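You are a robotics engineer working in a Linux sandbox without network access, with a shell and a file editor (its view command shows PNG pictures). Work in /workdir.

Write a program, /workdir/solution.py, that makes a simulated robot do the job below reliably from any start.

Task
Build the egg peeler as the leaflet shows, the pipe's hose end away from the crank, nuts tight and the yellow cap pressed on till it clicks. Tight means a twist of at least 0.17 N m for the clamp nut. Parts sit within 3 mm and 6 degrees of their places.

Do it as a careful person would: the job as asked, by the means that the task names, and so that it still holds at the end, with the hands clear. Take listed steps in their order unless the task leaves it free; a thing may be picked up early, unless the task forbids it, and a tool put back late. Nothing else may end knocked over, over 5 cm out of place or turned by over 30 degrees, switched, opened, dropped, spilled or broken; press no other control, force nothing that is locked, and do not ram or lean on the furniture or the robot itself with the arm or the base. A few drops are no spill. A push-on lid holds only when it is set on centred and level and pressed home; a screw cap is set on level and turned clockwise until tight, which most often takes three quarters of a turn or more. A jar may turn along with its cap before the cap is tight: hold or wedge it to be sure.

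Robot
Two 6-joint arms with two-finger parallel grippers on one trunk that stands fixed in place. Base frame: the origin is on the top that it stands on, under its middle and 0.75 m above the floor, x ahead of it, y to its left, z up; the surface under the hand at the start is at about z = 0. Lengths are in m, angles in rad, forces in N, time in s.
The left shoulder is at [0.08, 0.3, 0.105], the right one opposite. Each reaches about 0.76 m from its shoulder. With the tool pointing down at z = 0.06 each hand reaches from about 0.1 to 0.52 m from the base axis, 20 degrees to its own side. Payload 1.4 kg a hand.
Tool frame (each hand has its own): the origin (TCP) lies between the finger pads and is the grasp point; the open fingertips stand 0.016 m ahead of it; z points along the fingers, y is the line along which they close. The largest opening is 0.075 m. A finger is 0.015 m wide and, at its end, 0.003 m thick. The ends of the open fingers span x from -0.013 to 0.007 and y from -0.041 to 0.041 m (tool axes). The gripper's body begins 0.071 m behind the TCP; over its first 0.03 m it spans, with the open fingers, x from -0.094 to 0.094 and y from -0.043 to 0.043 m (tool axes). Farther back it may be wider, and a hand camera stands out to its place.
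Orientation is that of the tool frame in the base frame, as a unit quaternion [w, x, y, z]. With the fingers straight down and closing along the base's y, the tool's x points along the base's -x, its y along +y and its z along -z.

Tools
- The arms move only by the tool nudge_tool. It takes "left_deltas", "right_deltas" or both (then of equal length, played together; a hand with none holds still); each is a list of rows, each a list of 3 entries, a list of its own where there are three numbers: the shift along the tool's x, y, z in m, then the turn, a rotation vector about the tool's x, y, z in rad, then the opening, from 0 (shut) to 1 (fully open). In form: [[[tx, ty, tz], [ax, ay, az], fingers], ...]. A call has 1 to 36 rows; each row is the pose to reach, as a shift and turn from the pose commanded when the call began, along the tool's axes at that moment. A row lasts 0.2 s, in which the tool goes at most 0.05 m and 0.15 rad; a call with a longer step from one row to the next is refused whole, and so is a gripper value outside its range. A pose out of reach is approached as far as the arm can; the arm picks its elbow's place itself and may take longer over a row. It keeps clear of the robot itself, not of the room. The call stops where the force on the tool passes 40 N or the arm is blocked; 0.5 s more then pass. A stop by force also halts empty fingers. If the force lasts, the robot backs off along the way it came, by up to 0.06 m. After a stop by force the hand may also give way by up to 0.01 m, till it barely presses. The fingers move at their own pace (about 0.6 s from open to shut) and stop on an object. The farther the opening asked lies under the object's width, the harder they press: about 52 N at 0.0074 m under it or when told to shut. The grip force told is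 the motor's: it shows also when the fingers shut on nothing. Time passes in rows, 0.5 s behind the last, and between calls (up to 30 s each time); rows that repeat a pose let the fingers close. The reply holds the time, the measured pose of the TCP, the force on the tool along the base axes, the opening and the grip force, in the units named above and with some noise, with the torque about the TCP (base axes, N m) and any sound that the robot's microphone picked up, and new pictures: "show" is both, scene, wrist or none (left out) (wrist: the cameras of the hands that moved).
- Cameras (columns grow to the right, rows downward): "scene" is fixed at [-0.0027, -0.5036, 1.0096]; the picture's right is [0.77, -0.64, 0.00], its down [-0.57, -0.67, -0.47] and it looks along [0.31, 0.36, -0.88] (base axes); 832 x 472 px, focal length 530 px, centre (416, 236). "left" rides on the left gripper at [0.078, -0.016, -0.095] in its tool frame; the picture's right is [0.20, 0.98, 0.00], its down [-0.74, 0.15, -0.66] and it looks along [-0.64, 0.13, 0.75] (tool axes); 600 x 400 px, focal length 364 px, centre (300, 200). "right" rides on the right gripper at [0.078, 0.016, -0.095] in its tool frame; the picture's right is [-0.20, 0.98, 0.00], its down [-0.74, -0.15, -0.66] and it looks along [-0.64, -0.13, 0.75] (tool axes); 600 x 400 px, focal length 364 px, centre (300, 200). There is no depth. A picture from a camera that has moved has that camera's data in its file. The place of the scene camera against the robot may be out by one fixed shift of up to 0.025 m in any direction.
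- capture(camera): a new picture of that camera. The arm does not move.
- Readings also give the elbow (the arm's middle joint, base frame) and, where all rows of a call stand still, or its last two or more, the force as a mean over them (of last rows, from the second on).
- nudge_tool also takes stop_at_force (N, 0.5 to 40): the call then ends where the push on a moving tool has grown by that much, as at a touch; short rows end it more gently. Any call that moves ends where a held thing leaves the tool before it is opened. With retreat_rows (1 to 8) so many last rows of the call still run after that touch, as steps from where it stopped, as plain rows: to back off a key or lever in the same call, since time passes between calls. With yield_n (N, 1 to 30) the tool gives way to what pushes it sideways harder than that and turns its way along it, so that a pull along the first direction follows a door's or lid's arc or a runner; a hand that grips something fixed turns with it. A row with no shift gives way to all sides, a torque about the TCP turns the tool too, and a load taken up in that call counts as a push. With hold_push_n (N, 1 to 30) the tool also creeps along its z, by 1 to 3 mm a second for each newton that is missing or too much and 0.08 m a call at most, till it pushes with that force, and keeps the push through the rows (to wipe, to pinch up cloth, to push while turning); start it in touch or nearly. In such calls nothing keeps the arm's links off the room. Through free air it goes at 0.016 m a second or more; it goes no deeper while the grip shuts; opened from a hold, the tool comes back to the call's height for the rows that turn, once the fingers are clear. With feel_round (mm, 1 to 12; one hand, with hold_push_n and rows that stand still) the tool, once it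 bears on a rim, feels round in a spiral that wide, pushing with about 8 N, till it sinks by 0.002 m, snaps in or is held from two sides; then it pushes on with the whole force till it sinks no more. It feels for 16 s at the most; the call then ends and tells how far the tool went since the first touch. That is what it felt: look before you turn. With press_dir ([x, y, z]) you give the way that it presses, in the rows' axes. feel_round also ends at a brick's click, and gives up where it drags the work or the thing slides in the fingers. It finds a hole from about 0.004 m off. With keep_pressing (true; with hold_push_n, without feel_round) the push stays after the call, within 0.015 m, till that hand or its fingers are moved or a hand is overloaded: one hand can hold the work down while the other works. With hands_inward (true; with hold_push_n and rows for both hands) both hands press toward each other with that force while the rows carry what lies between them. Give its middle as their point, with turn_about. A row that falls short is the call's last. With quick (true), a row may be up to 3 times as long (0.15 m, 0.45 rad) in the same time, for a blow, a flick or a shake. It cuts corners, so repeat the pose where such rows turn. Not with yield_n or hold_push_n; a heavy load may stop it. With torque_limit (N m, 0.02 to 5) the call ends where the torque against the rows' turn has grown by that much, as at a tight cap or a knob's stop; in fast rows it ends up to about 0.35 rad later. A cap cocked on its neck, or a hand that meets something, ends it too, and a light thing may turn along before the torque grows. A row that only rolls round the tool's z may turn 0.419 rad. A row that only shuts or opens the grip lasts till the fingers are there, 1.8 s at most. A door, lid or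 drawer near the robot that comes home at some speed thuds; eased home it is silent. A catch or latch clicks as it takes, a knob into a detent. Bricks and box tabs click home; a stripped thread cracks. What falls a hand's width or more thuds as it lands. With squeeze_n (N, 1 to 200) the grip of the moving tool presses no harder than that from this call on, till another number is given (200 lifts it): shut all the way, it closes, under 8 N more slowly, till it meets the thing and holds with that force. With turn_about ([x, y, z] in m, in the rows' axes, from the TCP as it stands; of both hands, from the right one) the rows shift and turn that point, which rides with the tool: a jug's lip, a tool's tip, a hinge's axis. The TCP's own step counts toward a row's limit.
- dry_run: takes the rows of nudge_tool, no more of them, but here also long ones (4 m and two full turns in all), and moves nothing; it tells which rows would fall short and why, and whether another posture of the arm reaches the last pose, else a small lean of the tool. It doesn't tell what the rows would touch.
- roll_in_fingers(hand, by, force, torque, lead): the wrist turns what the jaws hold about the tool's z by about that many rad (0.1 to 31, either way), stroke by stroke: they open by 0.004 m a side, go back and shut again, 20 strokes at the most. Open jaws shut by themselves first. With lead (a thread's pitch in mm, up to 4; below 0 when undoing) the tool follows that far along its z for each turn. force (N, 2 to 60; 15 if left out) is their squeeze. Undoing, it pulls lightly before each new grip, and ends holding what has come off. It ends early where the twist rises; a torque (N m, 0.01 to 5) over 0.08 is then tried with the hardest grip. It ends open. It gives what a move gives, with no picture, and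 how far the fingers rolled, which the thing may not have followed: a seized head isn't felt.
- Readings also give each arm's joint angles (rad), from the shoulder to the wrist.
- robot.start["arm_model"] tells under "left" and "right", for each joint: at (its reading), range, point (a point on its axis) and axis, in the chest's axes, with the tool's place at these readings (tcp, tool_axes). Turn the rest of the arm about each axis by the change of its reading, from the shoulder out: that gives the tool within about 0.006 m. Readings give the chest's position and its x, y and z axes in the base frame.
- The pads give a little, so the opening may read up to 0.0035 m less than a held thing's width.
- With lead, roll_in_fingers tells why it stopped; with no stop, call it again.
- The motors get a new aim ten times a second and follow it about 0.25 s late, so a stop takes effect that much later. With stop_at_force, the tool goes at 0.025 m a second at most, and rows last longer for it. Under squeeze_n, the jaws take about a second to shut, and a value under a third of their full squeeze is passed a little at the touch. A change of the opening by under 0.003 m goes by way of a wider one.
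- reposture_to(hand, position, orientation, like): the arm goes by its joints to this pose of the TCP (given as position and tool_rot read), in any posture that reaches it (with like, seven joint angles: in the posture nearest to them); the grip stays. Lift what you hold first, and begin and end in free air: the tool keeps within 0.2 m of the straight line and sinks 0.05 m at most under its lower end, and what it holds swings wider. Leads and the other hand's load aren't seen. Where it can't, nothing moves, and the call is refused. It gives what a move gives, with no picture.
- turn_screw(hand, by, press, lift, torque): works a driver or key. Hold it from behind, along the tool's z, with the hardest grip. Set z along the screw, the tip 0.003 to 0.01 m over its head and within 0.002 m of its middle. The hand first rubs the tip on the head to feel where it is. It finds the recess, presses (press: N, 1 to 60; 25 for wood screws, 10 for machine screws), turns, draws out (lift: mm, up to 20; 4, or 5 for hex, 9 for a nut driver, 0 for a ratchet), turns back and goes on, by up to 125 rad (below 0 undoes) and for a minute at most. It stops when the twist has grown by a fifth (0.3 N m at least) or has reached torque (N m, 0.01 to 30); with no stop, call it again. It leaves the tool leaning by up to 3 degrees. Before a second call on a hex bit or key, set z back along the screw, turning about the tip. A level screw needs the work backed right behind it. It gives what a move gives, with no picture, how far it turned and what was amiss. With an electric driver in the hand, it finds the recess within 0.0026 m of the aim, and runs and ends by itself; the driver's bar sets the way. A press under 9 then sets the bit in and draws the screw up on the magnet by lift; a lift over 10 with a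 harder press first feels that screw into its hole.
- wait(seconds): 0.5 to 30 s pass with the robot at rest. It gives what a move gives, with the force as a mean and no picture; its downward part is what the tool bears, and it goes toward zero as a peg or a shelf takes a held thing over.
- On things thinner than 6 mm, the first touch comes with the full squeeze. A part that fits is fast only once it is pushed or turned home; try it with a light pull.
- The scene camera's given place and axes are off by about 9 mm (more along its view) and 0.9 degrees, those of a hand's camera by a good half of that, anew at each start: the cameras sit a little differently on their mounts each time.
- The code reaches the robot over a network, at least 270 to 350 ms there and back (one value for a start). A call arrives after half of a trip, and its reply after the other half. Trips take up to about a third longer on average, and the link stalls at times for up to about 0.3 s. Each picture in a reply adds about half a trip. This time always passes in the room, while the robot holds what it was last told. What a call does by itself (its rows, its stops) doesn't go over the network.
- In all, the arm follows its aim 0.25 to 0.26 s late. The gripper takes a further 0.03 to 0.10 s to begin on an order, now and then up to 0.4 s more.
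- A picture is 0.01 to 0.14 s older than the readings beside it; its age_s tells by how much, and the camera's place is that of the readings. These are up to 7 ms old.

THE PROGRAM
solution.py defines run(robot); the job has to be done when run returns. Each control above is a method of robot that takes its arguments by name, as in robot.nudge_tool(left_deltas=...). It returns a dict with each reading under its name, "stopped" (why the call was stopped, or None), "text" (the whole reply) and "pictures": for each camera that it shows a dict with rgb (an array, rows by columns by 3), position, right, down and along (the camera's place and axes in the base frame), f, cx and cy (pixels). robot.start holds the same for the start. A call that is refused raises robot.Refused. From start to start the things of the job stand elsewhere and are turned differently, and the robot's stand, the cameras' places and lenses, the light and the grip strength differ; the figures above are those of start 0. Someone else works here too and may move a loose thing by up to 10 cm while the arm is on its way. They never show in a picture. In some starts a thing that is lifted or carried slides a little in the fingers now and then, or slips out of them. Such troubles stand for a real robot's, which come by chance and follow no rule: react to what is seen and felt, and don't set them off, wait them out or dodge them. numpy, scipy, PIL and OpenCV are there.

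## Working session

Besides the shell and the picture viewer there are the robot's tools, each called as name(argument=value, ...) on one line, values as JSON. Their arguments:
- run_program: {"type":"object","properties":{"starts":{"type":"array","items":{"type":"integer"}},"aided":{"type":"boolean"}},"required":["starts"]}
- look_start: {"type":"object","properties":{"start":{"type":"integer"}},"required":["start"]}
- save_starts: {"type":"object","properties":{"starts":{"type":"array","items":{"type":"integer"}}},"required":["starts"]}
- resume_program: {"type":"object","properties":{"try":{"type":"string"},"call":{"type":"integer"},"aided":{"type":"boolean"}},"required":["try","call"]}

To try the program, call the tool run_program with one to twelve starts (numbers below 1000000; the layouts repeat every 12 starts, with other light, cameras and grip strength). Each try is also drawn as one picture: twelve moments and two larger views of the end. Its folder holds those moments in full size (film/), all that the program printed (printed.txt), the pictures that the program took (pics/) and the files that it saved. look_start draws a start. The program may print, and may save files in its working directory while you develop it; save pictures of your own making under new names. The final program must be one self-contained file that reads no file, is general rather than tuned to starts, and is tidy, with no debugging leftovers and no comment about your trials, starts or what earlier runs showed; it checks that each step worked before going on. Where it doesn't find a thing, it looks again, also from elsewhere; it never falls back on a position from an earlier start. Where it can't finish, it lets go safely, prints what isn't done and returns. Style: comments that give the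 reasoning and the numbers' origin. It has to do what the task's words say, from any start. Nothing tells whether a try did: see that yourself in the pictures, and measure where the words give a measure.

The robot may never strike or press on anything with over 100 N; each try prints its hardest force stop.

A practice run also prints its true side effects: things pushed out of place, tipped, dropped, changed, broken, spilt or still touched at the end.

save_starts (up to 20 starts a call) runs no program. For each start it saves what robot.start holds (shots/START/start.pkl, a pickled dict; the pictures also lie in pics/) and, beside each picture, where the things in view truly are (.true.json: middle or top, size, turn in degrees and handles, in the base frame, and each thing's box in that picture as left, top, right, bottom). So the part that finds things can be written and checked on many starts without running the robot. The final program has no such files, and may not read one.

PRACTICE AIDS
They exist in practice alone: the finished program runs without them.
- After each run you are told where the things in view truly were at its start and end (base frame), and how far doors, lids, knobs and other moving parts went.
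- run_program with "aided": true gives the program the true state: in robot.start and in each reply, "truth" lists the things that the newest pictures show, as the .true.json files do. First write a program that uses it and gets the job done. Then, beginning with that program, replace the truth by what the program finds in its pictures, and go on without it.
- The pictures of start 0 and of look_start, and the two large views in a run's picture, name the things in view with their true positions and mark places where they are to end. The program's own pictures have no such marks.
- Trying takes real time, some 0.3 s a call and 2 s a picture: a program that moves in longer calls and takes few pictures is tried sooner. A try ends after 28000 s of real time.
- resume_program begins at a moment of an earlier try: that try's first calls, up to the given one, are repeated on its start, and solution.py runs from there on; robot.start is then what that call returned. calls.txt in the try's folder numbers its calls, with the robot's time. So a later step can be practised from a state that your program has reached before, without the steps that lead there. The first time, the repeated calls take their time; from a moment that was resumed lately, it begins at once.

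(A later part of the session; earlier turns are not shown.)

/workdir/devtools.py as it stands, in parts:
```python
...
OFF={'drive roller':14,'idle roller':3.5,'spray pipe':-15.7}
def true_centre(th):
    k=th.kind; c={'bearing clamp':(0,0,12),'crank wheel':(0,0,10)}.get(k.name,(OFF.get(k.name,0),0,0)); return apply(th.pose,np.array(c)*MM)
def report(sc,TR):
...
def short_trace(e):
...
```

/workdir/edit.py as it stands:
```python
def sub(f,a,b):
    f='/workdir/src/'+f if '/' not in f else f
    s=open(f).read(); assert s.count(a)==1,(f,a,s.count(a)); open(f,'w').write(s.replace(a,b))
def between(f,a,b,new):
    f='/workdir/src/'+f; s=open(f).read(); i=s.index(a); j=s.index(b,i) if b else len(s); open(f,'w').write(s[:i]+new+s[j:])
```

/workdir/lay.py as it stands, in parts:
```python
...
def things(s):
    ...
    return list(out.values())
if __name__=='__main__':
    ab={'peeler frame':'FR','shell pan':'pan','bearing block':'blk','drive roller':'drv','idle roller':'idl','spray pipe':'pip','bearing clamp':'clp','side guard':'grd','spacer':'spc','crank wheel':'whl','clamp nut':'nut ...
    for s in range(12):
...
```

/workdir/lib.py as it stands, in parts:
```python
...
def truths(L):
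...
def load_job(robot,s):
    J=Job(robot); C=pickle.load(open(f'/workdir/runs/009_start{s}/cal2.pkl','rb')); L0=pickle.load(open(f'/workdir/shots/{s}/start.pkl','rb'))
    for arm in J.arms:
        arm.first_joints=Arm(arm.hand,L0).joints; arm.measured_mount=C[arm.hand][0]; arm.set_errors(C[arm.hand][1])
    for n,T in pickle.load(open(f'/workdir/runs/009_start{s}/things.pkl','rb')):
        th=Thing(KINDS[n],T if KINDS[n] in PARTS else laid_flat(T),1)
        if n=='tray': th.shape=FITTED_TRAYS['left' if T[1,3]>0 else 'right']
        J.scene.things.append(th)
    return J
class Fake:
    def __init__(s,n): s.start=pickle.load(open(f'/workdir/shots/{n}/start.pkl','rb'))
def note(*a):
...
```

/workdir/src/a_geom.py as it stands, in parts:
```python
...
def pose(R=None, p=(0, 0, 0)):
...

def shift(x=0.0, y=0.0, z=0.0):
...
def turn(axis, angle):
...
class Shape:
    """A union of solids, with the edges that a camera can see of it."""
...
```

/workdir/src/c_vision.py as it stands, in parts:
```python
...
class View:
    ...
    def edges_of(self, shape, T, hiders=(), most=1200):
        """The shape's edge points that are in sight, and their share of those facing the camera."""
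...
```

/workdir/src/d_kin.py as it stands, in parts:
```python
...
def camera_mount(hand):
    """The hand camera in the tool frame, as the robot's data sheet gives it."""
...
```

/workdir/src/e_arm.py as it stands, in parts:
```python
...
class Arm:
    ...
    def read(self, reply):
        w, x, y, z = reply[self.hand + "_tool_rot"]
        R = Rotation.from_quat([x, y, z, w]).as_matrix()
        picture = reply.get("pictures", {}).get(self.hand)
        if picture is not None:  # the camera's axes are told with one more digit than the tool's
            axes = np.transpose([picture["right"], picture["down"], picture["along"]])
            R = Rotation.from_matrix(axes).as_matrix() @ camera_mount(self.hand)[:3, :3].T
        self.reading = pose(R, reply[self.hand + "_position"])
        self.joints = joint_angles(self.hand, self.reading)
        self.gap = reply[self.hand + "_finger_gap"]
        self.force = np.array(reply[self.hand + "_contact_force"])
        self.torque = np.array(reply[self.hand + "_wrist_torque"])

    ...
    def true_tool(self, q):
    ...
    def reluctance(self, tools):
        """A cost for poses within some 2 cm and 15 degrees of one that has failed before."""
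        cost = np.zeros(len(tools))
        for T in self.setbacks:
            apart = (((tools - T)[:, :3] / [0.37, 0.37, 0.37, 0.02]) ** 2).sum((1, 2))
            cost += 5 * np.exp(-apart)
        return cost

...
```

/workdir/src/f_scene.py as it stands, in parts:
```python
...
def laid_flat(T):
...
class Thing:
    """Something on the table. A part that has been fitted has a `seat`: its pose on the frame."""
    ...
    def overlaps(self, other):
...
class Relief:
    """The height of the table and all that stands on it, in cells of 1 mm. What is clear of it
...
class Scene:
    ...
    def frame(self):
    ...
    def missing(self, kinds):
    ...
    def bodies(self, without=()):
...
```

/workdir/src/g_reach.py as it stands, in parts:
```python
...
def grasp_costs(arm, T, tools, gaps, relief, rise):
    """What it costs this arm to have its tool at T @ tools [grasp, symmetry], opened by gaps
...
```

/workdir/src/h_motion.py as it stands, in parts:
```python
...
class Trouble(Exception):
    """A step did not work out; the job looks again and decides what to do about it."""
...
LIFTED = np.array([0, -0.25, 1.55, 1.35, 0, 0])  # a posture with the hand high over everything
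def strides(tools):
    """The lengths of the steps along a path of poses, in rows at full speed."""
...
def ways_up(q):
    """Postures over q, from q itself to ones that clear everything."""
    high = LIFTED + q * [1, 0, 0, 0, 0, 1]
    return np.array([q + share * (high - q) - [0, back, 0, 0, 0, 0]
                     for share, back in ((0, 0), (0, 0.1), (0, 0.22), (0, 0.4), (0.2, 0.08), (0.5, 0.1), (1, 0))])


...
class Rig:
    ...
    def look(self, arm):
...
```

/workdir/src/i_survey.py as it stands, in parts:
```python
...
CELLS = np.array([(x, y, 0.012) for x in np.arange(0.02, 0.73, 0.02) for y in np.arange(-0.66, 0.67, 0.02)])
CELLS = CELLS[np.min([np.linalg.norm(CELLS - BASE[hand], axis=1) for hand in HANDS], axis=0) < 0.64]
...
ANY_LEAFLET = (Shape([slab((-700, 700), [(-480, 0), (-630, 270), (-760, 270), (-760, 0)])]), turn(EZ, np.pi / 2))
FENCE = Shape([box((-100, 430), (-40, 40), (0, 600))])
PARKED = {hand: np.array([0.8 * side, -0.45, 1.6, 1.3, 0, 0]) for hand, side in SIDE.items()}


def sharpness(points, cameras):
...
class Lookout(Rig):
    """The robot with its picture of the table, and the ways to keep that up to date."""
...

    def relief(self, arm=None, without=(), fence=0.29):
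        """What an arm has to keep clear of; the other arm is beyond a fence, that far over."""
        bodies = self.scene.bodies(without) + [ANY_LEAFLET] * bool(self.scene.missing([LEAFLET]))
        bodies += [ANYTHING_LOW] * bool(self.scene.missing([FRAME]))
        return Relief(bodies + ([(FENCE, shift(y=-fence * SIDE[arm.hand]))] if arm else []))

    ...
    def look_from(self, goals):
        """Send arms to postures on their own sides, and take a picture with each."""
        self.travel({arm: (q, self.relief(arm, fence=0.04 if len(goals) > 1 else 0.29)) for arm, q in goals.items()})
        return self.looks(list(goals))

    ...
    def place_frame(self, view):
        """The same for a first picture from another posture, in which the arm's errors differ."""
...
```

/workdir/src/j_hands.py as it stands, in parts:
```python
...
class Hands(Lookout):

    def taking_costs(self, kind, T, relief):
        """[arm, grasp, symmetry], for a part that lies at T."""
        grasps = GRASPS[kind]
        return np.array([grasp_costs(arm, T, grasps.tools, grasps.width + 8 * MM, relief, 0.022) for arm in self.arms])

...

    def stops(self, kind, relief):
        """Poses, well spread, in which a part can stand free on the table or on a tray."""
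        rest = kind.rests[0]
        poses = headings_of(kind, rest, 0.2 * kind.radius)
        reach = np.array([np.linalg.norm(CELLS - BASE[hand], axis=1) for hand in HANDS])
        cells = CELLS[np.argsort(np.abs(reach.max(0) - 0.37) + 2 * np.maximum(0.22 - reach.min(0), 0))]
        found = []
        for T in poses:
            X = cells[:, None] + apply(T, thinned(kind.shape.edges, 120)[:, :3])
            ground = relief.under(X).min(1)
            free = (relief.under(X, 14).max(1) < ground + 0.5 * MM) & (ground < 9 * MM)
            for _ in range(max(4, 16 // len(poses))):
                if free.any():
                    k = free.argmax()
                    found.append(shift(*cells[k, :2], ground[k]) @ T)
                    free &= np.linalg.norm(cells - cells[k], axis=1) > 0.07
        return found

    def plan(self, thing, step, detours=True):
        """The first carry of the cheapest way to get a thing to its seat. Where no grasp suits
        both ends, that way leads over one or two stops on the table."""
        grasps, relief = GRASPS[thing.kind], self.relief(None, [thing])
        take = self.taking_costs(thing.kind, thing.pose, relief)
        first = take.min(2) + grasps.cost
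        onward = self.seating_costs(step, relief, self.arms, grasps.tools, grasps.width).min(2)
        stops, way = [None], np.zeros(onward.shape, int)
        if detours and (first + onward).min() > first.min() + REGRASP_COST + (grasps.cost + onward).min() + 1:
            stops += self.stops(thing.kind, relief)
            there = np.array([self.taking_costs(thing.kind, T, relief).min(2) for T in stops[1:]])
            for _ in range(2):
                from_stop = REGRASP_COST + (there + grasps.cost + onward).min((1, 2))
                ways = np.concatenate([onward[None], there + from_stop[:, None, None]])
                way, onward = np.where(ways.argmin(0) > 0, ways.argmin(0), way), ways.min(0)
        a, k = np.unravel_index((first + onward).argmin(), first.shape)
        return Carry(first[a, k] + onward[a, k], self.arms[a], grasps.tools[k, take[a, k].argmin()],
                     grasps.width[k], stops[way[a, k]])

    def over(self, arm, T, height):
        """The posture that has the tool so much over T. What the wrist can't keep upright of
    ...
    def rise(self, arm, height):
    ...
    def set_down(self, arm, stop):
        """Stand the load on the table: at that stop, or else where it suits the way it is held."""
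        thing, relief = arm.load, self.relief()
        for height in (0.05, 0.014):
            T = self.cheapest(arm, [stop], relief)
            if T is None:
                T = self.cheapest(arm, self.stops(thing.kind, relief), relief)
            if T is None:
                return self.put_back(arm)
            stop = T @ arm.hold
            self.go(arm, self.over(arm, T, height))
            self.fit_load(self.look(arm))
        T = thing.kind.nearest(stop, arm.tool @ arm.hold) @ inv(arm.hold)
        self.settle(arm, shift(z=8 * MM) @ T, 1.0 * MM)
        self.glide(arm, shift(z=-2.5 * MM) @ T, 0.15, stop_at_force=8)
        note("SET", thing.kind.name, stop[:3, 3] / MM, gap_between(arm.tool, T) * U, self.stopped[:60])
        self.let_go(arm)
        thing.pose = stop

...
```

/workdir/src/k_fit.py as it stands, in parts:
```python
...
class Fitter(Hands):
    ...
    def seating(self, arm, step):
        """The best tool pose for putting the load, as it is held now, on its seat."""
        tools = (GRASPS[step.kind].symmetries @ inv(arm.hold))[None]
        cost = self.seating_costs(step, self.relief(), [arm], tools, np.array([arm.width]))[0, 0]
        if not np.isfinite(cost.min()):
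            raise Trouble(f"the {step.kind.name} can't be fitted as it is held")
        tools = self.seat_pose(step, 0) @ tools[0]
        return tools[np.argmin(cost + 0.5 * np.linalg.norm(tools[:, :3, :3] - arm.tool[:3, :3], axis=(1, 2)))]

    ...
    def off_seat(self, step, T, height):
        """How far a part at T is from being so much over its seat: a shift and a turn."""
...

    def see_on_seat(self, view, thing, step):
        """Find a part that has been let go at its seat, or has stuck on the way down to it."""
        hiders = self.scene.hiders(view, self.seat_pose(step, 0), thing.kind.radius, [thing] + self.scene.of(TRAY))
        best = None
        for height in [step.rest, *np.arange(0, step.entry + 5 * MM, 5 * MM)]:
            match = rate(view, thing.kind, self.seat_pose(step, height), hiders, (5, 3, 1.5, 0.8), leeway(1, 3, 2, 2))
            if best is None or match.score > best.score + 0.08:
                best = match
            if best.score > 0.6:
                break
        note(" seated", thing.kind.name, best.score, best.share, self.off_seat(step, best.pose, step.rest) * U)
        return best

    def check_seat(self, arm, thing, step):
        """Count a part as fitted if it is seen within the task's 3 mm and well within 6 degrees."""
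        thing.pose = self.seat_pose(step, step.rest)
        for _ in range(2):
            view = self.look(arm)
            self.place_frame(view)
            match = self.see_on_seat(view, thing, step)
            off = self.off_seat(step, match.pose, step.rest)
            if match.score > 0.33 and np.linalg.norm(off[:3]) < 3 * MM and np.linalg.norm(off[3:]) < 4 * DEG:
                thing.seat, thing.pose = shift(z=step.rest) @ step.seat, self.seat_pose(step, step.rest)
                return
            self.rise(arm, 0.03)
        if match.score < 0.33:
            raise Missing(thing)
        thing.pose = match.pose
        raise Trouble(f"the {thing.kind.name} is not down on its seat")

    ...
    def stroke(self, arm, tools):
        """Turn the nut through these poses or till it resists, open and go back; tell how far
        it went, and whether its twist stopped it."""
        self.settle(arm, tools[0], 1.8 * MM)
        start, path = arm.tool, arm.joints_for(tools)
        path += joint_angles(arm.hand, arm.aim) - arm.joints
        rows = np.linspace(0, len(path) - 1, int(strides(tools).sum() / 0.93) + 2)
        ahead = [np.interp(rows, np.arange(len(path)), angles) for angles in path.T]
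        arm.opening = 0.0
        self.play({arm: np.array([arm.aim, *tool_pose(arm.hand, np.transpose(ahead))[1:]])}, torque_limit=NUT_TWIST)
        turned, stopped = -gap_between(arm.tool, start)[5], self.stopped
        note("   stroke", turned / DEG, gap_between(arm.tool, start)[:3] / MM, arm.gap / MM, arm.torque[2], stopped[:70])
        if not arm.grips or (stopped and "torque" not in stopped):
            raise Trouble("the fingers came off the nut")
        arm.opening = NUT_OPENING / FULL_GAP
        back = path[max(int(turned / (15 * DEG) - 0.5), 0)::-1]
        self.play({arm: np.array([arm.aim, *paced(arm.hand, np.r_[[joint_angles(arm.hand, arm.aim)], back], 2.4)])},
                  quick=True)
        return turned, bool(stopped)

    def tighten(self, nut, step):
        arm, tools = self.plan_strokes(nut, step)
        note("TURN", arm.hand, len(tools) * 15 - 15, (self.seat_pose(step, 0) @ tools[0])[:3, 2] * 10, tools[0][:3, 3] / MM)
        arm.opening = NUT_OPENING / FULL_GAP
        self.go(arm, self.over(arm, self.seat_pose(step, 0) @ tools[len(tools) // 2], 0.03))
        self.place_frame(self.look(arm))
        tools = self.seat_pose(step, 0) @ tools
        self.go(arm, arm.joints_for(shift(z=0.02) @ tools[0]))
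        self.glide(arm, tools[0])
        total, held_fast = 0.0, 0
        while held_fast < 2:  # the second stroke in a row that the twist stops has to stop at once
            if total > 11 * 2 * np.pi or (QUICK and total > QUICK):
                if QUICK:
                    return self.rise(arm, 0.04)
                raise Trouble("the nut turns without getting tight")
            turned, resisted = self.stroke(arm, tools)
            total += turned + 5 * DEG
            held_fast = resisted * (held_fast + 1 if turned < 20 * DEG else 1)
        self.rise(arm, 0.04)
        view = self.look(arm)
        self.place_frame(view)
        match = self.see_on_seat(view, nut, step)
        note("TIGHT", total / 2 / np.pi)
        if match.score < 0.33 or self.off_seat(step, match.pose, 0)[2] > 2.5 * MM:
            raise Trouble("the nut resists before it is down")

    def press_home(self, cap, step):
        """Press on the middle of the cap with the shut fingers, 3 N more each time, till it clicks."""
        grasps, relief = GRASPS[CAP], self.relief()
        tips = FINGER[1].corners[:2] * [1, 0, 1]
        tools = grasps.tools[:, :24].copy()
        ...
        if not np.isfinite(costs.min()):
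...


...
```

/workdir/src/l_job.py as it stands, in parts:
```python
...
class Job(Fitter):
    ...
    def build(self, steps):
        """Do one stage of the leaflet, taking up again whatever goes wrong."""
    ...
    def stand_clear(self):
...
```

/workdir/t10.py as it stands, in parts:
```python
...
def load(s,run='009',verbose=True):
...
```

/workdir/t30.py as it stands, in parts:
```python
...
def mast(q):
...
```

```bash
                self.advance([step for step in steps if step not in self.done])
            except Trouble as new:
                note("TROUBLE", new)
                trouble = new
            if self.done.issuperset(steps):
                return
        raise trouble or Trouble(f"the {steps[0].kind.name} can't be brought to its seat")

    def stand_clear(self):
        self.free_hands()
        for arm in self.arms:
            if arm.load:
                self.put_back(arm)
        self.park(self.arms)


def run(robot):
    job = Job(robot)
    try:
        job.survey()
        for steps in STAGES:
            job.build(steps)
    except Trouble as trouble:
        left = [step.kind.name for steps in STAGES for step in steps if step not in job.done]
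        print(f"Gave up, as {trouble}. Not done: {', '.join(left)}.")
    try:
        job.stand_clear()
    except Trouble as trouble:
        print(f"The hands are not clear: {trouble}.")
E
cat > devtools.py.new <<'E'
E
rm devtools.py.new
cat >> devtools.py <<'E'
import lib, copy as _copy
class Spy2(Spy):
    """also snapshots the job at every picture, keeps pictures as JPEG, logs notes to a file"""
    job=None
    def __getattr__(s,n):
        f=getattr(s._r,n)
        def g(**kw):
            r=f(**kw); s.n+=n!='dry_run'; q=dict(r); q['call']=(s.n,n,{k:(v if 'deltas' not in k else (len(v),v[-1])) for k,v in kw.items()}); s.t=r.get('t',getattr(s,'t',0))
            if r.get('pictures'):
                q['pictures']={h:dict(p,rgb=cv2.imencode('.jpg',p['rgb'],[cv2.IMWRITE_JPEG_QUALITY,96,cv2.IMWRITE_JPEG_SAMPLING_FACTOR,cv2.IMWRITE_JPEG_SAMPLING_FACTOR_444])[1]) for h,p in r['pictures'].items()}
                J=_copy.copy(s.job); J.viewpoints={}; J.pictures=None; J.sightings=[]; b=io.BytesIO(); _P(b).dump(J); q['job']=b.getvalue()
            for t in r.get('truth',[]): s.__dict__.setdefault('seen',[]).append((s.n,t))
            if r.get('heard') or (r.get('stopped') and 'torque' not in r['stopped'] and 'amount asked' not in r['stopped']): lib.note('   !',r.get('heard') or '',(r.get('stopped') or '')[:150])
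            s.log.append(q); return r
        return g
ALLSTEPS=[st for steps in STAGES for st in steps]
_pid=_P.persistent_id; _pl=_U.persistent_load
_P.persistent_id=lambda s,o: ('st',ALLSTEPS.index(o)) if isinstance(o,Step) else _pid(s,o)
_U.persistent_load=lambda s,p: ALLSTEPS[p[1]] if p[0]=='st' else _pl(s,p)
def state(L,n,back=0):
    """job and views at the last picture call <= n"""
    r=[r for r in L[1:] if 'job' in r and r['call'][0]<=n][-1-back]; u=_U(io.BytesIO(r['job'])); u.robot=None; J=u.load(); V=[]
    for arm in J.arms:
        arm.read(r)
        if arm.hand in r['pictures']: V.append(View(dict(r['pictures'][arm.hand],rgb=cv2.imdecode(r['pictures'][arm.hand]['rgb'],1)),arm,arm.joints,arm.gap))
    J.reply=r
    return J,V
def load_log(run):
    return pickle.load(open(glob.glob(f'/workdir/runs/{run}*/log.pkl')[0],'rb'))
def drive(robot,quick=0,stages=None,final=True,job=None):
    spy=Spy2(robot); out=open('notes.txt','w',buffering=1); brief=[]; lib.QUICK=quick
    def note_(*a):
        s=' '.join((f'{x:.2f}' if isinstance(x,(float,np.floating)) else '['+' '.join(f'{y:.1f}' for y in x)+']' if isinstance(x,np.ndarray) else str(x)) for x in a)
        out.write(f'{spy.n} {spy.__dict__.get("t",0):.0f} {s}\n')
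        if a[0]=='TROUBLE': brief.append(f'{spy.n}:{str(a[1])[:70]}')
    lib.note=note_; t0=time.time()
    J=spy.job=Job(spy)
    try:
        J.survey(); note_('SURVEYED',[(t.kind.name.split()[-1],int(t.place[0]*1000),int(t.place[1]*1000),round(t.belief,2)) for t in J.scene.things],'lack',[k.name for k in J.scene.missing(PARTS)])
        for i,steps in enumerate(STAGES):
            if stages is None or i in stages: J.build(steps); note_('STAGE',i,'done')
    except Exception as e:
        short_trace(e); out.write(traceback.format_exc())
    try:
        J.stand_clear()
        if final:
            for k in range(2): J.look_at(around(apply(J.scene.frame.pose,FRAME.shape.body),0.02),J.arms)
            J.park(J.arms)
    except Exception as e: short_trace(e)
    print('done',len(J.done),'calls',spy.n,'t',spy.t,'real',int(time.time()-t0),'|',' | '.join(brief)[:600])
    spy.log[0]={k:v for k,v in spy.log[0].items() if k!='pictures'}; dump(spy)
E
cat > solution.py <<'E'
import sys; sys.path.insert(0,'/workdir')
from devtools import *
def run(robot): drive(robot,quick=3.0)
E
python -c "
from devtools import *
print('ok')"; python -m pyflakes /tmp/all_$(id -u).py 2>&1 | grep -v "'note'\|'U'" | head; df -h /workdir | tail -1; du -sh runs
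```

```text
ok
python3.13: No module named pyflakes
/dev/vda        252G  1.9G   80G   3% /
466M	runs
```

```bash
cd /workdir; ls -la runs/009_start0 runs/009_start7 runs/013_start1 | head -40; cat shots/0/pics/000_scene.true.json | head -c 900
```

```text
runs/009_start0:
total 13616
drwxr-xr-x  2 agent agent     4096 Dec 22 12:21 .
drwxr-xr-x 40 agent agent     4096 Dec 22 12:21 ..
-rw-r--r--  1 agent agent      779 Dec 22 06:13 cal.pkl
-rw-r--r--  1 agent agent      793 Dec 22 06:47 cal2.pkl
-rw-r--r--  1 agent agent      177 Jan  1  1970 calls.txt
-rw-r--r--  1 agent agent  1166627 Jan  1  1970 film.png
-rw-r--r--  1 agent agent 12740403 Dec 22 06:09 log.pkl
-rw-r--r--  1 agent agent       35 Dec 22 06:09 printed.txt
-rw-r--r--  1 agent agent      365 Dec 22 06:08 solution.py
-rw-r--r--  1 agent agent     3539 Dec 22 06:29 things.pkl

runs/009_start7:
total 13636
drwxr-xr-x  2 agent agent     4096 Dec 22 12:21 .
drwxr-xr-x 40 agent agent     4096 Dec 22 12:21 ..
-rw-r--r--  1 agent agent      779 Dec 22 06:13 cal.pkl
-rw-r--r--  1 agent agent      793 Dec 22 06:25 cal2.pkl
-rw-r--r--  1 agent agent      177 Jan  1  1970 calls.txt
-rw-r--r--  1 agent agent  1191539 Jan  1  1970 film.png
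-rw-r--r--  1 agent agent 12740446 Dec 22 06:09 log.pkl
-rw-r--r--  1 agent agent       35 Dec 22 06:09 printed.txt
-rw-r--r--  1 agent agent      365 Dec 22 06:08 solution.py

runs/013_start1:
total 32656
drwxr-xr-x  2 agent agent     4096 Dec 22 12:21 .
drwxr-xr-x 40 agent agent     4096 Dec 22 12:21 ..
-rw-r--r--  1 agent agent     1221 Jan  1  1970 calls.txt
-rw-r--r--  1 agent agent  1443465 Jan  1  1970 film.png
-rw-r--r--  1 agent agent   167739 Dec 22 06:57 job.pkl
-rw-r--r--  1 agent agent   167739 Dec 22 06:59 job63.pkl
-rw-r--r--  1 agent agent 31635928 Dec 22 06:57 log.pkl
-rw-r--r--  1 agent agent      294 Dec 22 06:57 printed.txt
-rw-r--r--  1 agent agent      530 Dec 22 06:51 solution.py
{"time_s": 0.0, "things": [{"name": "peeler frame", "centre": [0.383, 0.065, 0.053], "size": [0.3, 0.13, 0.105], "yaw": 176.0, "tilt": 0, "foot_top_z": [0.0, 0.105], "box": [320, 111, 463, 232]}, {"name": "shell pan", "centre": [0.114, 0.478, 0.014], "size": [0.144, 0.054, 0.028], "yaw": -31.0, "tilt": 0, "foot_top_z": [0.0, 0.028], "box": [163, 113, 229, 140]}, {"name": "bearing block", "centre": [0.278, 0.402, 0.021], "size": [0.022, 0.116, 0.026], "yaw": 6.0, "tilt": 0, "foot_top_z": [0.008, 0.034], "box": [254, 91, 290, 126]}, {"name": "bearing block", "centre": [0.245, 0.201, 0.018], "size": [0.022, 0.116, 0.026], "yaw": -122.0, "tilt": 10, "foot_top_z": [-0.001, 0.037], "box": [280, 160, 333, 177]}, {"name": "drive roller", "centre": [0.351, 0.334, 0.026], "size": [0.226, 0.024, 0.024], "yaw": -95.0, "tilt": 11, "foot_top_z": [0.012, 0.04], "box": [289, 78, 339, 142]}, {"name": "id
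```

```bash
cd /workdir; cat > mock.py <<'E'
from devtools import *
import lay
class Mock:
    class Refused(Exception): pass
    def __init__(s,n):
        s.start=pickle.load(open(f'/workdir/shots/{n}/start.pkl','rb')); s.cmd={}; s.gap={}; s.t=0; s.n=0; s.strokes=0; s.presses=0; s.fail=set()
        for h in HANDS: s.cmd[h]=Arm(h,s.start).reading; s.gap[h]=0.075
    def dry_run(s,**k): return {'text':'ok'}
    def nudge_tool(s,show='none',**k):
        r={'stopped':None,'pictures':{}}; s.n+=1; s.t+=0.85
        for h in HANDS:
            rows=k.get(h+'_deltas')
            if rows:
                assert len(rows)<=36; s.t+=0.2*len(rows)
                P=np.array([np.eye(4)]+[pose(rot(a),p) for p,a,o in rows]); m=3 if k.get('quick') else 1
                if (strides(P)*0.94).max()>m: raise s.Refused(f'step {strides(P).max():.2f} row {strides(P).argmax()} of {len(rows)}')
                s.cmd[h]=s.cmd[h]@P[-1]; o=rows[-1][2]*0.075
                if o>0: s.gap[h]=o; s.__dict__['o'+h]=o
                else:
                    s.gap[h]=max(s.__dict__.get('o'+h,0)-0.0095,0)
                if 'torque_limit' in k:
                    s.strokes+=1
                    if s.strokes>=3: r['stopped']='torque'; s.cmd[h]=s.cmd[h]@inv(P[-1])
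                    if s.strokes==4: s.strokes=0
                if sys._getframe(4).f_code.co_name=='press_home': r['heard']='snap'
                if show!='none': r['pictures'][h]={'rgb':np.full((400,600,3),128,np.uint8),'f':364,'cx':300,'cy':200}; C=s.cmd[h]@camera_mount(h); r['pictures'][h].update(right=C[:3,0],down=C[:3,1],along=C[:3,2])
            x,y,z,w=Rotation.from_matrix(s.cmd[h][:3,:3]).as_quat()
            r.update({h+'_tool_rot':[w,x,y,z],h+'_position':s.cmd[h][:3,3].copy(),h+'_finger_gap':s.gap[h],h+'_contact_force':[0,0,0],h+'_wrist_torque':[0,0,0]})
        return r
def fakefit(view,shape,T,prior,blurs=0,hiders=(),expected=None): return Match(T,0.7,view.edges_of(shape,T,hiders,300)[1],np.eye(6)*1e6)
def scene_of(J,s):
    f=f'/workdir/runs/009_start{s}/things.pkl'; sc=J.scene
    TR=truths(pickle.load(open(f'/workdir/runs/009_start{s}/log.pkl','rb')))+lay.things(s); TR=list({(t['name'],*np.round(t['centre'],2)):t for t in TR}.values())
    get=lambda n:[t for t in TR if t['name']==n]
    fr=get('peeler frame')[0]; sc.things.append(Thing(FRAME,shift(*fr['centre'][:2])@turn(EZ,fr['yaw']*DEG)))
    sc.things.append(Thing(LEAFLET,shift(0.505 if s==9 else 0.555,0)))
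    g=min(get('side guard'),key=lambda t:t['centre'][0])['centre']; d=get('drive roller')[0]
    t=Thing(TRAY,shift(g[0]-0.055,g[1]-0.05)); t.shape=FITTED_TRAYS['right']; sc.things.append(t)
    Td=shift(*d['centre'])@turn(EZ,d['yaw']*DEG)@shift(x=-0.014); t=Thing(TRAY,laid_flat(Td@turn(EZ,np.pi/2)@shift(0.011,-0.012))); t.shape=FITTED_TRAYS['left']; sc.things.append(t)
    for k in PARTS:
        for t in get(k.name):
            c={'bearing clamp':(0,0,12),'crank wheel':(0,0,10)}.get(k.name,(OFF.get(k.name,0),0,0))
            R=turn(EZ,t['yaw']*DEG)@turn(EY,np.pi/2*(t['tilt']>70 and k in (NUT,SPACER,CAP)))
            th=Thing(k,shift(*t['centre'])@R@shift(*-np.array(c)*MM),1)
            if sc.missing([k]) and not any(th.overlaps(o) for o in sc.of(k)): sc.things.append(th)
    return [k.name for k in sc.missing(PARTS)]
if __name__=='__main__':
  lib.fit=fakefit; lib.slid=lambda v,s,T,*a:T; lib.rate=lambda v,k,T,h,b,p:fakefit(v,k.shape,T,p,b,h); lib.Lookout.seek=lambda s,k,p:None
  for s in map(int,sys.argv[2:]):
    R=Mock(s); J=Job(R); t0=time.time(); print('==',s,'lack',scene_of(J,s)); out=[]
    def nt(*a):
        if sys.argv[1]=='v' and not a[0].startswith(' ') or sys.argv[1]=='vv': note(*a)
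        if a[0]=='PICK': out.append(f"{a[1].split()[-1][:3]}{a[2][0].upper()}{a[3]:.0f}"+('>' if a[-1] is not False else ''))
        if a[0]=='TURN': out.append(f"t{a[1][0]}{a[2]}")
        if a[0]=='TROUBLE': out.append(f"!{a[1]}"[:60])
    lib.note=nt
    for steps in STAGES:
        try: J.build(steps)
        except Trouble as e: out.append('FAIL')
    J.stand_clear(); print(' '.join(out),'| t',int(R.t),'calls',R.n,'cpu',int(time.time()-t0),flush=True)
E
(timeout 550 python mock.py q 0 1 2 3 4 5 > o1.txt 2>&1 &  timeout 550 python mock.py q 6 7 8 9 10 11 > o2.txt 2>&1; wait); cat o1.txt o2.txt | cut -c1-900
```

```text
== 0 lack ['spindle cap']
panL1 bloL0 bloL8 rolL0 rolL6 claR1 claR3 nutR2 tr135 !the nut resists before it is down tr135 !the nut resists before it is down tr135 !the nut resists before it is down tr135 !the nut resists before it is down tr135 !the nut resists before it is down tr135 !the nut resists before it is down tr135 !the nut resists before it is down tr135 !the nut resists before it is down tr135 !the nut resists before it is down tr135 !the nut resists before it is down tr135 !the nut resists before it is down tr135 !the nut resists before it is down tr135 !the nut resists before it is down tr135 !the nut resists before it is down tr135 !the nut resists before it is down tr135 !the nut resists before it is down tr135 !the nut resists before it is down tr135 !the nut resists before it is down tr135 !the nut resists before it is down tr135 !the nut resists before it is down tr135 !the nut resists before it
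== 1 lack []
panL5 bloL1 bloR4> bloL0 rolL0 rolL8 claR0 claR5 nutL2 tl135 !the nut resists before it is down tl135 !the nut resists before it is down tl135 !the nut resists before it is down tl135 !the nut resists before it is down tl135 !the nut resists before it is down tl135 !the nut resists before it is down tl135 !the nut resists before it is down tl135 !the nut resists before it is down tl135 !the nut resists before it is down tl135 !the nut resists before it is down tl135 !the nut resists before it is down tl135 !the nut resists before it is down tl135 !the nut resists before it is down tl135 !the nut resists before it is down tl135 !the nut resists before it is down tl135 !the nut resists before it is down tl135 !the nut resists before it is down tl135 !the nut resists before it is down tl135 !the nut resists before it is down tl135 !the nut resists before it is down tl135 !the nut resists be
== 2 lack []
panL0 bloL0 bloL0 rolL0 rolL5 claL0 claR1 nutR2 tl135 !the nut resists before it is down tl135 !the nut resists before it is down tl135 !the nut resists before it is down tl135 !the nut resists before it is down tl135 !the nut resists before it is down tl135 !the nut resists before it is down tl135 !the nut resists before it is down tl135 !the nut resists before it is down tl135 !the nut resists before it is down tl135 !the nut resists before it is down tl135 !the nut resists before it is down tl135 !the nut resists before it is down tl135 !the nut resists before it is down tl135 !the nut resists before it is down tl135 !the nut resists before it is down tl135 !the nut resists before it is down tl135 !the nut resists before it is down tl135 !the nut resists before it is down tl135 !the nut resists before it is down tl135 !the nut resists before it is down tl135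 !the nut resists before it
== 3 lack ['spindle cap']
panL5> panR2 bloR0 bloR1 rolL4> rolR0 rolL5 claR1 claR1 nutR2 tr135 !the nut resists before it is down tr135 !the nut resists before it is down tr135 !the nut resists before it is down tr135 !the nut resists before it is down tr135 !the nut resists before it is down tr135 !the nut resists before it is down tr135 !the nut resists before it is down tr135 !the nut resists before it is down tr135 !the nut resists before it is down tr135 !the nut resists before it is down tr135 !the nut resists before it is down tr135 !the nut resists before it is down tr135 !the nut resists before it is down tr135 !the nut resists before it is down tr135 !the nut resists before it is down tr135 !the nut resists before it is down tr135 !the nut resists before it is down tr135 !the nut resists before it is down tr135 !the nut resists before it is down tr135 !the nut resists before it is down tr135 !the nut res
== 4 lack ['clamp nut', 'spindle cap']
panL6> panR2 bloL1 bloL4> bloR0 rolL0 rolL5 claL1 claR3 nutR2 tr135 !the nut resists before it is down tr135 !the nut resists before it is down tr135 !the nut resists before it is down tr135 !the nut resists before it is down tr135 !the nut resists before it is down tr135 !the nut resists before it is down tr135 !the nut resists before it is down tr135 !the nut resists before it is down tr135 !the nut resists before it is down tr135 !the nut resists before it is down tr135 !the nut resists before it is down tr135 !the nut resists before it is down tr135 !the nut resists before it is down tr135 !the nut resists before it is down tr135 !the nut resists before it is down tr135 !the nut resists before it is down tr135 !the nut resists before it is down tr135 !the nut resists before it is down tr135 !the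 nut resists before it is down tr135 !the nut resists before it is down tr135 !the nut res
== 5 lack ['spindle cap']
panR5> !no clear way panR5> !no clear way panR5> !no clear way panR5> !no clear way panR5> !no clear way panR5> !no clear way panR5> !no clear way panR5> !no clear way panR5> !no clear way panR5> !no clear way panR5> !no clear way panR5> !no clear way FAIL bloL0 bloR0 rolL0 rolL8 claR0 claR2 nutR2 tr135 !the nut resists before it is down tr135 !the nut resists before it is down tr135 !the nut resists before it is down tr135 !the nut resists before it is down tr135 !the nut resists before it is down tr135 !the nut resists before it is down tr135 !the nut resists before it is down tr135 !the nut resists before it is down tr135 !the nut resists before it is down tr135 !the nut resists before it is down tr135 !the nut resists before it is down tr135 !the nut resists before it is down tr135 !the nut resists before it is down tr135 !the nut resists before it is down tr135 !the nut resists befo
== 6 lack ['clamp nut', 'spindle cap']
panL4> panR0 !no clear way !no clear way !no clear way !no clear way !no clear way !no clear way !no clear way !no clear way !no clear way !no clear way !no clear way !no clear way !no clear way !no clear way !no clear way !no clear way FAIL rolL1 rolL4 claR1 claR1 nutR1 tr120 !the nut resists before it is down tr120 !the nut resists before it is down tr120 !the nut resists before it is down tr120 !the nut resists before it is down tr120 !the nut resists before it is down tr120 !the nut resists before it is down tr120 !the nut resists before it is down tr120 !the nut resists before it is down tr120 !the nut resists before it is down tr120 !the nut resists before it is down tr120 !the nut resists before it is down tr120 !the nut resists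 before it is down tr120 !the nut resists before it is down tr120 !the nut resists before it is down tr120 !the nut resists before it is down tr120 !the nu
== 7 lack ['spindle cap']
panL1 bloL0 bloL5 rolL0 rolL5 claL0 claL1 nutL2 tl135 !the nut resists before it is down tl135 !the nut resists before it is down tl135 !the nut resists before it is down tl135 !the nut resists before it is down tl135 !the nut resists before it is down tl135 !the nut resists before it is down tl135 !the nut resists before it is down tl135 !the nut resists before it is down tl135 !the nut resists before it is down tl135 !the nut resists before it is down tl135 !the nut resists before it is down tl135 !the nut resists before it is down tl135 !the nut resists before it is down tl135 !the nut resists before it is down tl135 !the nut resists before it is down tl135 !the nut resists before it is down tl135 !the nut resists before it is down tl135 !the nut resists before it is down tl135 !the nut resists before it is down tl135 !the nut resists before it is down tl135 !the nut resists before it
== 8 lack ['spindle cap']
panL0 bloL0 bloL5> !no clear way !no clear way !no clear way !no clear way !no clear way !no clear way !no clear way !no clear way !no clear way !no clear way !no clear way !no clear way !no clear way !no clear way FAIL rolL0 rolL4 claL2 claR2 nutL2 tl135 !the nut resists before it is down tl135 !the nut resists before it is down tl135 !the nut resists before it is down tl135 !the nut resists before it is down tl135 !the nut resists before it is down tl135 !the nut resists before it is down tl135 !the nut resists before it is down tl135 !the nut resists before it is down tl135 !the nut resists before it is down tl135 !the nut resists before it is down tl135 !the nut resists before it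 is down tl135 !the nut resists before it is down tl135 !the nut resists before it is down tl135 !the nut resists before it is down tl135 !the nut resists before it is down tl135 !the nut resists before it is
== 9 lack ['clamp nut', 'spindle cap']
panL0 bloL3 bloL4> bloL0 rolL0 rolL4 claL1 claR1 nutR2 tl135 !the nut resists before it is down tl135 !the nut resists before it is down tl135 !the nut resists before it is down tl135 !the nut resists before it is down tl135 !the nut resists before it is down tl135 !the nut resists before it is down tl135 !the nut resists before it is down tl135 !the nut resists before it is down tl135 !the nut resists before it is down tl135 !the nut resists before it is down tl135 !the nut resists before it is down tl135 !the nut resists before it is down tl135 !the nut resists before it is down tl135 !the nut resists before it is down tl135 !the nut resists before it is down tl135 !the nut resists before it is down tl135 !the nut resists before it is down tl135 !the nut resists before it is down tl135 !the nut resists before it is down tl135 !the nut resists before it is down tl135 !the nut resists be
== 10 lack []
panL1 bloR0 bloL0 rolL0 rolL8 claL0 claR0 nutR2 tr135 !the nut resists before it is down tr135 !the nut resists before it is down tr135 !the nut resists before it is down tr135 !the nut resists before it is down tr135 !the nut resists before it is down tr135 !the nut resists before it is down tr135 !the nut resists before it is down tr135 !the nut resists before it is down tr135 !the nut resists before it is down tr135 !the nut resists before it is down tr135 !the nut resists before it is down tr135 !the nut resists before it is down tr135 !the nut resists before it is down tr135 !the nut resists before it is down tr135 !the nut resists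 before it is down tr135 !the nut resists before it is down tr135 !the nut resists before it is down tr135 !the nut resists before it is down tr135 !the nut resists before it is down tr135 !the nut resists before it is down tr135 !the nut resists before it
== 11 lack ['spindle cap']
panL1 bloL4 bloL4 rolL0 rolL5 claL0 claL2 nutL2 tl135 !the nut resists before it is down tl135 !the nut resists before it is down tl135 !the nut resists before it is down tl135 !the nut resists before it is down tl135 !the nut resists before it is down tl135 !the nut resists before it is down tl135 !the nut resists before it is down tl135 !the nut resists before it is down tl135 !the nut resists before it is down tl135 !the nut resists before it is down tl135 !the nut resists before it is down tl135 !the nut resists before it is down tl135 !the nut resists before it is down tl135 !the nut resists before it is down tl135 !the nut resists before it is down tl135 !the nut resists before it is down tl135 !the nut resists before it is down tl135 !the nut resists before it is down tl135 !the nut resists before it is down tl135 !the nut resists before it is down tl135 !the nut resists before it
```

```bash
cd /workdir; python - <<'E'
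from edit import *
sub('k_fit.py','def see_on_seat(self, view, thing, step):','def see_on_seat(self, view, thing, step, expected):')
sub('k_fit.py','for height in [step.rest, *','for height in [expected, *')
sub('k_fit.py','self.off_seat(step, best.pose, step.rest) * U','self.off_seat(step, best.pose, expected) * U')
sub('k_fit.py','self.see_on_seat(view, thing, step)','self.see_on_seat(view, thing, step, step.rest)')
sub('k_fit.py','self.see_on_seat(view, nut, step)','self.see_on_seat(view, nut, step, 0)')
sub('k_fit.py','''        self.rise(arm, 0.04)
        view = self.look(arm)
        self.place_frame(view)
        match = self.see_on_seat(view, nut''','''        self.rise(arm, 0.04)
        nut.seat = step.seat
        view = self.look(arm)
        self.place_frame(view)
        match = self.see_on_seat(view, nut''')
sub('./mock.py','''        if a[0]=='TROUBLE': out.append(f"!{a[1]}"[:60])''','''        if a[0]=='TROUBLE':
            out.append(f"!{a[1]}"[:60])
            if sys.argv[1]!='q': short_trace(a[1]); globals()['TB']=a[1].__traceback__; raise KeyboardInterrupt''')
sub('./mock.py','''        except Trouble as e: out.append('FAIL')''','''        except Trouble as e: out.append('FAIL')
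        except KeyboardInterrupt:
            while TB.tb_next: TB=TB.tb_next
            v=TB.tb_frame.f_locals
            if 'near' in v: k=(v['near']-v['allowed']).min(1).argmax(); note(v['arm'].hand,v['start'],v['goal'],v['near'][k]/MM,len(v['near']),v['tools'][k,[0,-1],:3,3]/MM)
            break''')
sub('./mock.py',"print(' '.join(out),'| t'","print(' '.join(k for k,_ in itertools.groupby(out)),'| t'")
sub('./mock.py',"J.stand_clear(); print","J.stand_clear() if sys.argv[1]=='q' else 0; print")
E
timeout 250 python mock.py v 5 6 8 2>&1 | cut -c1-330
```

```text
== 5 lack ['spindle cap']
PICK shell pan right 5.06 [160. 235. 14.] [3.7 0. 7.5] [ 0.6 5. -8.7] [ 20. -120.  14.]
TROUBLE no clear way
EXC Trouble('no clear way') route:1484 < travel:1489 < go:1598 < set_down:1950 < advance:2238 | raise Trouble("no clear way")
right [ 1.4 0.8 1.1 0.8 -0.1 -0.1] [ 1.5 -0.3 2.3 1.2 -0.5 -1.6] [-572. -546. -521.5 -498.6 122.7 142.1 137.5 153.5 167.4 179.  188.1 193.4 196.7 188.3 165.7 132.8 -689.7 113.5 104.1 -722.2  91.2  85.6 124.  113.8
 103.5  98.9  94.4  89.8  85.3  80.8  76.3  71.8  67.4  63.  58.6  54.3  50. ] 49 [[ 159.5 231.3  49.5]
 [ 23.7 -120.  71.4]]
panR5> !no clear way | t 19 calls 9 cpu 1
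== 6 lack ['clamp nut', 'spindle cap']
PICK shell pan left 3.85 [232. 314. 22.] [2. 0. 9.] [ 0.  0. -10.] [140. -60. 14.]
SET shell pan [140. -60. 14.] [-0.  0. -2.5 0.  0.  0. ] 
PICK shell pan right 0.35 [140. -60. 14.] [16. -0. 9.] [ -0. -0. -10.] False
TROUBLE no clear way
EXC Trouble('no clear way') route:1484 < travel:1489 < go:1598 < approach:1872 < pick:1881 | raise Trouble("no clear way")
right [ 0.6 0.2 1.8 1.1 -0. -0.1] [1.5 0.5 1.3 1.3 0.2 1.5] [ 43.7  43.7  43.7  43.7  43.7  43.7  43.7  43.7  43.7  43.7  43.7  43.7  43.7  52.8  64.9  74.3 108.3 120.6 133.2 146.2 -615.5 -654.8 -651.1 -635.8
 -618.9 -628.6 -638.5 -648.6 -658.9 -669.3 -679.8 -687. -665.8 -676.6 105.5  94.  82.5] 49 [[ 285.8 -155.5  76. ]
 [ 71.6  94.  99.6]]
panL4> panR0 !no clear way | t 106 calls 44 cpu 2
== 8 lack ['spindle cap']
PICK shell pan left 0.35 [154. 501. 19.] [-16.  0.  9.] [ 0.  0. -10.] False
PICK bearing block left 0.33 [469. 216. 13.] [ 0.  3.4 11.5] [ 1.6 -0.6 -9.8] False
PICK bearing block left 5.13 [175. 373. 18.] [-0. -6.3 8.5] [-3.5 -3.5 -8.7] [100. -60. 13.]
SET bearing block [100. -60. 13.] [-0.  0. -2.5 0.  0.  0. ] 
TROUBLE no clear way
EXC Trouble('no clear way') route:1484 < travel:1489 < go:1598 < approach:1872 < pick:1881 | raise Trouble("no clear way")
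left [-1.1 0.2 2.  0.8 0.5 -1.8] [-1.5 0.3 1.5 1.2 0.2 1. ] [ 28.3  34.  50.9  66.3  83.7 101.6 119.7 138.  156.3 -584. -571.2 -558.9 -547.2 -591.6 -600.1 -608.5 -618.2 191.8 181.  170.5 152.8 128.3 113.4 102.8
 -561.3 112.6 109.9 107.1 104.4 101.6  98.9  96.2  93.4  90.7  87.9  85.2  82.5] 49 [[104.9 -56.1 58.9]
 [102.6 -57.9 99.5]]
panL0 bloL0 bloL5> !no clear way | t 116 calls 59 cpu 3
```

```bash
cd /workdir; python - <<'E'
from edit import *
sub('i_survey.py','''FENCE = Shape([box((-100, 430), (-40, 40), (0, 600))])
PARKED = {hand: np.array([0.8 * side, -0.45, 1.6, 1.3, 0, 0]) for hand, side in SIDE.items()}
''','''FENCE = Shape([box((-100, 430), (-40, 40), (0, 600))])
PARKED = {hand: np.array([1.0 * side, -0.3, 1.6, 1.3, 0, 0]) for hand, side in SIDE.items()}
PARKED_ARM = Shape([box((-105, 110), (-48, 48), (0, 420)), box((110, 340), (-60, 60), (0, 420))])
''')
sub('i_survey.py','''    def relief(self, arm=None, without=(), fence=0.29):
        """What an arm has to keep clear of; the other arm is beyond a fence, that far over."""''','''    def relief(self, arm=None, without=(), both=False):
        """What an arm has to keep clear of; the other arm is parked, unless both move."""''')
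sub('i_survey.py','''        return Relief(bodies + ([(FENCE, shift(y=-fence * SIDE[arm.hand]))] if arm else []))''','''        for hand in HANDS:
            if arm and hand != arm.hand:
                bodies.append((FENCE, shift(y=0.04 * SIDE[hand])) if both else
                              (PARKED_ARM, shift(*BASE[hand]) @ turn(EZ, PARKED[hand][0])))
        return Relief(bodies)''')
sub('i_survey.py','self.relief(arm, fence=0.04 if len(goals) > 1 else 0.29)','self.relief(arm, both=len(goals) > 1)')
sub('h_motion.py','''    """Postures over q, from q itself to ones that clear everything."""
    high = LIFTED + q * [1, 0, 0, 0, 0, 1]
    return np.array([q + share * (high - q) - [0, back, 0, 0, 0, 0]
                     for share, back in ((0, 0), (0, 0.1), (0, 0.22), (0, 0.4), (0.2, 0.08), (0.5, 0.1), (1, 0))])''','''    """Postures over q, from q itself to ones that clear everything. An arm that points far
    inward may also have to swing forward, as drawing it back brings the hand to the mast."""
    high = LIFTED + q * [1, 0, 0, 0, 0, 1]
    ways = [(0, 0, 0), (0, 0.1, 0), (0, 0.22, 0), (0, 0.4, 0), (0.2, 0.08, 0), (0.5, 0.1, 0), (1, 0, 0)]
    ways += [(0, 0.15, 0.15), (0, 0.25, 0.4), (0, 0.45, 0.3)] * bool(abs(q[0]) > 1)
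    return np.array([q + share * (high - q) - [ahead * np.sign(q[0]), back, 0, 0, 0, 0] for share, back, ahead in ways])''')
sub('h_motion.py','''            raise Trouble("no clear way")''','''            arm.setbacks.append(arm.true_tool(goal))
            raise Trouble("there is no clear way")''')
sub('e_arm.py','''        """A cost for poses within some 2 cm and 15 degrees of one that has failed before."""''','''        """A cost for poses within some 2 cm and 15 degrees of one that has failed, or under it."""''')
sub('e_arm.py','''            apart = (((tools - T)[:, :3] / [0.37, 0.37, 0.37, 0.02]) ** 2).sum((1, 2))
''','''            scale = np.array([[0.37, 0.37, 0.37, size] for size in (0.03, 0.03, 0.15)])
            apart = (((tools - T)[:, :3] / scale) ** 2).sum((1, 2))
''')
sub('e_arm.py','within some 2 cm','within some 3 cm')
between('j_hands.py','    def taking_costs','    def stops','''    def taking_costs(self, kind, T, reliefs):
        """[arm, grasp, symmetry], for a part that lies at T."""
        grasps = GRASPS[kind]
        return np.array([grasp_costs(arm, T, grasps.tools, grasps.width + 8 * MM, relief, 0.022)
                         for arm, relief in zip(self.arms, reliefs)])

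    def seating_costs(self, arm, step, tools, widths, relief):
        goal = self.scene.frame.pose @ shift(z=step.release) @ step.seat
        return 1.5 * grasp_costs(arm, goal, tools, widths + 4 * MM, relief, step.entry - step.release + 6 * MM)

''')
sub('j_hands.py','''        cells = CELLS[np.argsort(np.abs(reach.max(0) - 0.37) + 2 * np.maximum(0.22 - reach.min(0), 0))]''','''        cramped = np.maximum(0.22 - reach.min(0), 0) + np.maximum(0.19 - np.linalg.norm(CELLS, axis=1), 0)
        cells = CELLS[np.argsort(np.abs(reach.max(0) - 0.37) + 2 * cramped)]''')
sub('j_hands.py','''        grasps, relief = GRASPS[thing.kind], self.relief(None, [thing])
        take = self.taking_costs(thing.kind, thing.pose, relief)
        first = take.min(2) + grasps.cost
        onward = self.seating_costs(step, relief, self.arms, grasps.tools, grasps.width).min(2)''','''        grasps, reliefs = GRASPS[thing.kind], [self.relief(arm, [thing]) for arm in self.arms]
        take = self.taking_costs(thing.kind, thing.pose, reliefs)
        first = take.min(2) + grasps.cost
        onward = np.array([self.seating_costs(arm, step, grasps.tools, grasps.width, relief).min(1)
                           for arm, relief in zip(self.arms, reliefs)])''')
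sub('j_hands.py','''self.stops(thing.kind, relief)
            there = np.array([self.taking_costs(thing.kind, T, relief).min(2)''','''self.stops(thing.kind, self.relief(None, [thing]))
            there = np.array([self.taking_costs(thing.kind, T, reliefs).min(2)''')
sub('j_hands.py','thing, relief = arm.load, self.relief()','thing, relief = arm.load, self.relief(arm)')
sub('k_fit.py','self.seating_costs(step, self.relief(), [arm], tools, np.array([arm.width]))[0, 0]','self.seating_costs(arm, step, tools, np.array([arm.width]), self.relief(arm))[0]')
sub('./mock.py','''    return [k.name for k in sc.missing(PARTS)]''','''    lack=[k.name for k in sc.missing(PARTS)]
    for k in sc.missing(PARTS):
        while sc.missing([k]): sc.things.append(Thing(k,J.stops(k,J.relief())[2],1))
    return lack''')
E
(timeout 550 python mock.py q 0 1 2 3 4 5 > o1.txt 2>&1 &  timeout 550 python mock.py q 6 7 8 9 10 11 > o2.txt 2>&1; wait); cat o1.txt o2.txt | cut -c1-600
```

```text
== 0 lack ['spindle cap']
panL1 bloL0 bloL8 rolL0 rolL6 claR1 claR3 nutR2 tr135 nutR3 tl120 nutL4 tl105 nutR5 tr75 guaR1 guaR4> guaL0 spaR0 wheR7> wheL1 capL2 pipL0 | t 1005 calls 451 cpu 26
== 1 lack []
panL5 bloL1 bloR4> bloL0 rolL0 rolL8 claR0 claR5 nutL2 tl135 nutR2 tr75 nutL2 tl135 nutL3 tr135 guaR0 guaR1 spaR0 wheR1 capR3 pipL0 | t 952 calls 432 cpu 24
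== 2 lack []
panL0 bloL0 rolL0 rolL5 claL0 claR1 nutR2 tl135 nutL2 tl135 nutR2 tl90 nutL4 tl135 guaR1 guaR2 spaR0 wheR3 capR2 pipL3 | t 860 calls 410 cpu 22
== 3 lack ['spindle cap']
panL5> panR2 bloR0 bloR1 rolL4> rolR0 rolL5 claR1 nutR2 tr135 nutR2 tr135 nutR3 tr60 !no hand can take the clamp nut !no clamp nut is to be seen FAIL guaR0 guaR3 spaR2 wheR6> wheL2 capL4 pipL6> pipR2 | t 1018 calls 454 cpu 36
== 4 lack ['clamp nut', 'spindle cap']
panL6> panR2 bloL1 bloL4> bloR0 rolL0 rolL5 claL1 claR3 nutR2 tr135 nutL2 tr135 nutL2 tl60 nutR3 tr60 guaR0 guaR2 spaR1 wheR5> wheL1 capL2 pipL1 | t 1022 calls 464 cpu 28
== 5 lack ['spindle cap']
panR5> panL1 bloL0 bloR0 rolL0 rolL8 claR0 claR2 nutR2 tr135 nutR2 tr75 nutL2 tl135 nutR2 tl135 guaR0 guaR1 spaR2 wheR1 capR2 pipL2 | t 945 calls 432 cpu 24
== 6 lack ['clamp nut', 'spindle cap']
panL4> panR0 bloR1 bloL1 rolL1 rolL4 claR1 nutR1 tr120 nutR2 tr135 nutR2 tl120 nutR3 tr120 guaR0 spaR2 wheR1 capR3 pipL1 | t 957 calls 435 cpu 24
== 7 lack ['spindle cap']
panL1 bloL0 bloL5 rolL0 rolL5 claL0 claL1 nutL2 tl135 nutL2 tl105 nutL3 tl75 nutR3 tl120 guaR4> guaL0 guaR4> guaL0 spaL0 wheR4 capL2 pipL0 | t 968 calls 444 cpu 26
== 8 lack ['spindle cap']
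panL0 bloL0 bloL5> bloL0 rolL0 rolL4 claL2 claR2 nutL2 tl135 nutL2 tl120 nutR2 tl135 nutR3 tl135 guaL2 guaR2 spaL0 wheR5> wheL1 capL2 pipL2 | t 995 calls 450 cpu 26
== 9 lack ['clamp nut', 'spindle cap']
panL0 bloL3 bloL4> bloL0 rolL0 rolL4 claR1 claL3 nutR2 tl135 nutL2 tl120 nutL2 tl135 nutR2 tl135 guaR1 spaR0 !no hand can take the crank wheel !no crank wheel is to be seen FAIL capR2 pipL2 | t 902 calls 411 cpu 25
== 10 lack []
panL1 bloR0 bloL0 rolL0 rolL8 claL0 claR0 nutR2 tr135 nutR2 tr135 nutR2 tl135 nutL3 tl135 guaR0 guaR1 spaL2 wheR1 capR3 pipL5 | t 950 calls 416 cpu 23
== 11 lack ['spindle cap']
panL1 bloL4 rolL0 rolL5 claL0 claL2 nutL2 tl135 nutL2 tl105 nutR2 tl135 nutR8> nutL2 tl75 guaR3 guaR4> guaL0 spaL0 wheR2 capL2 pipL0 | t 1015 calls 451 cpu 28
```

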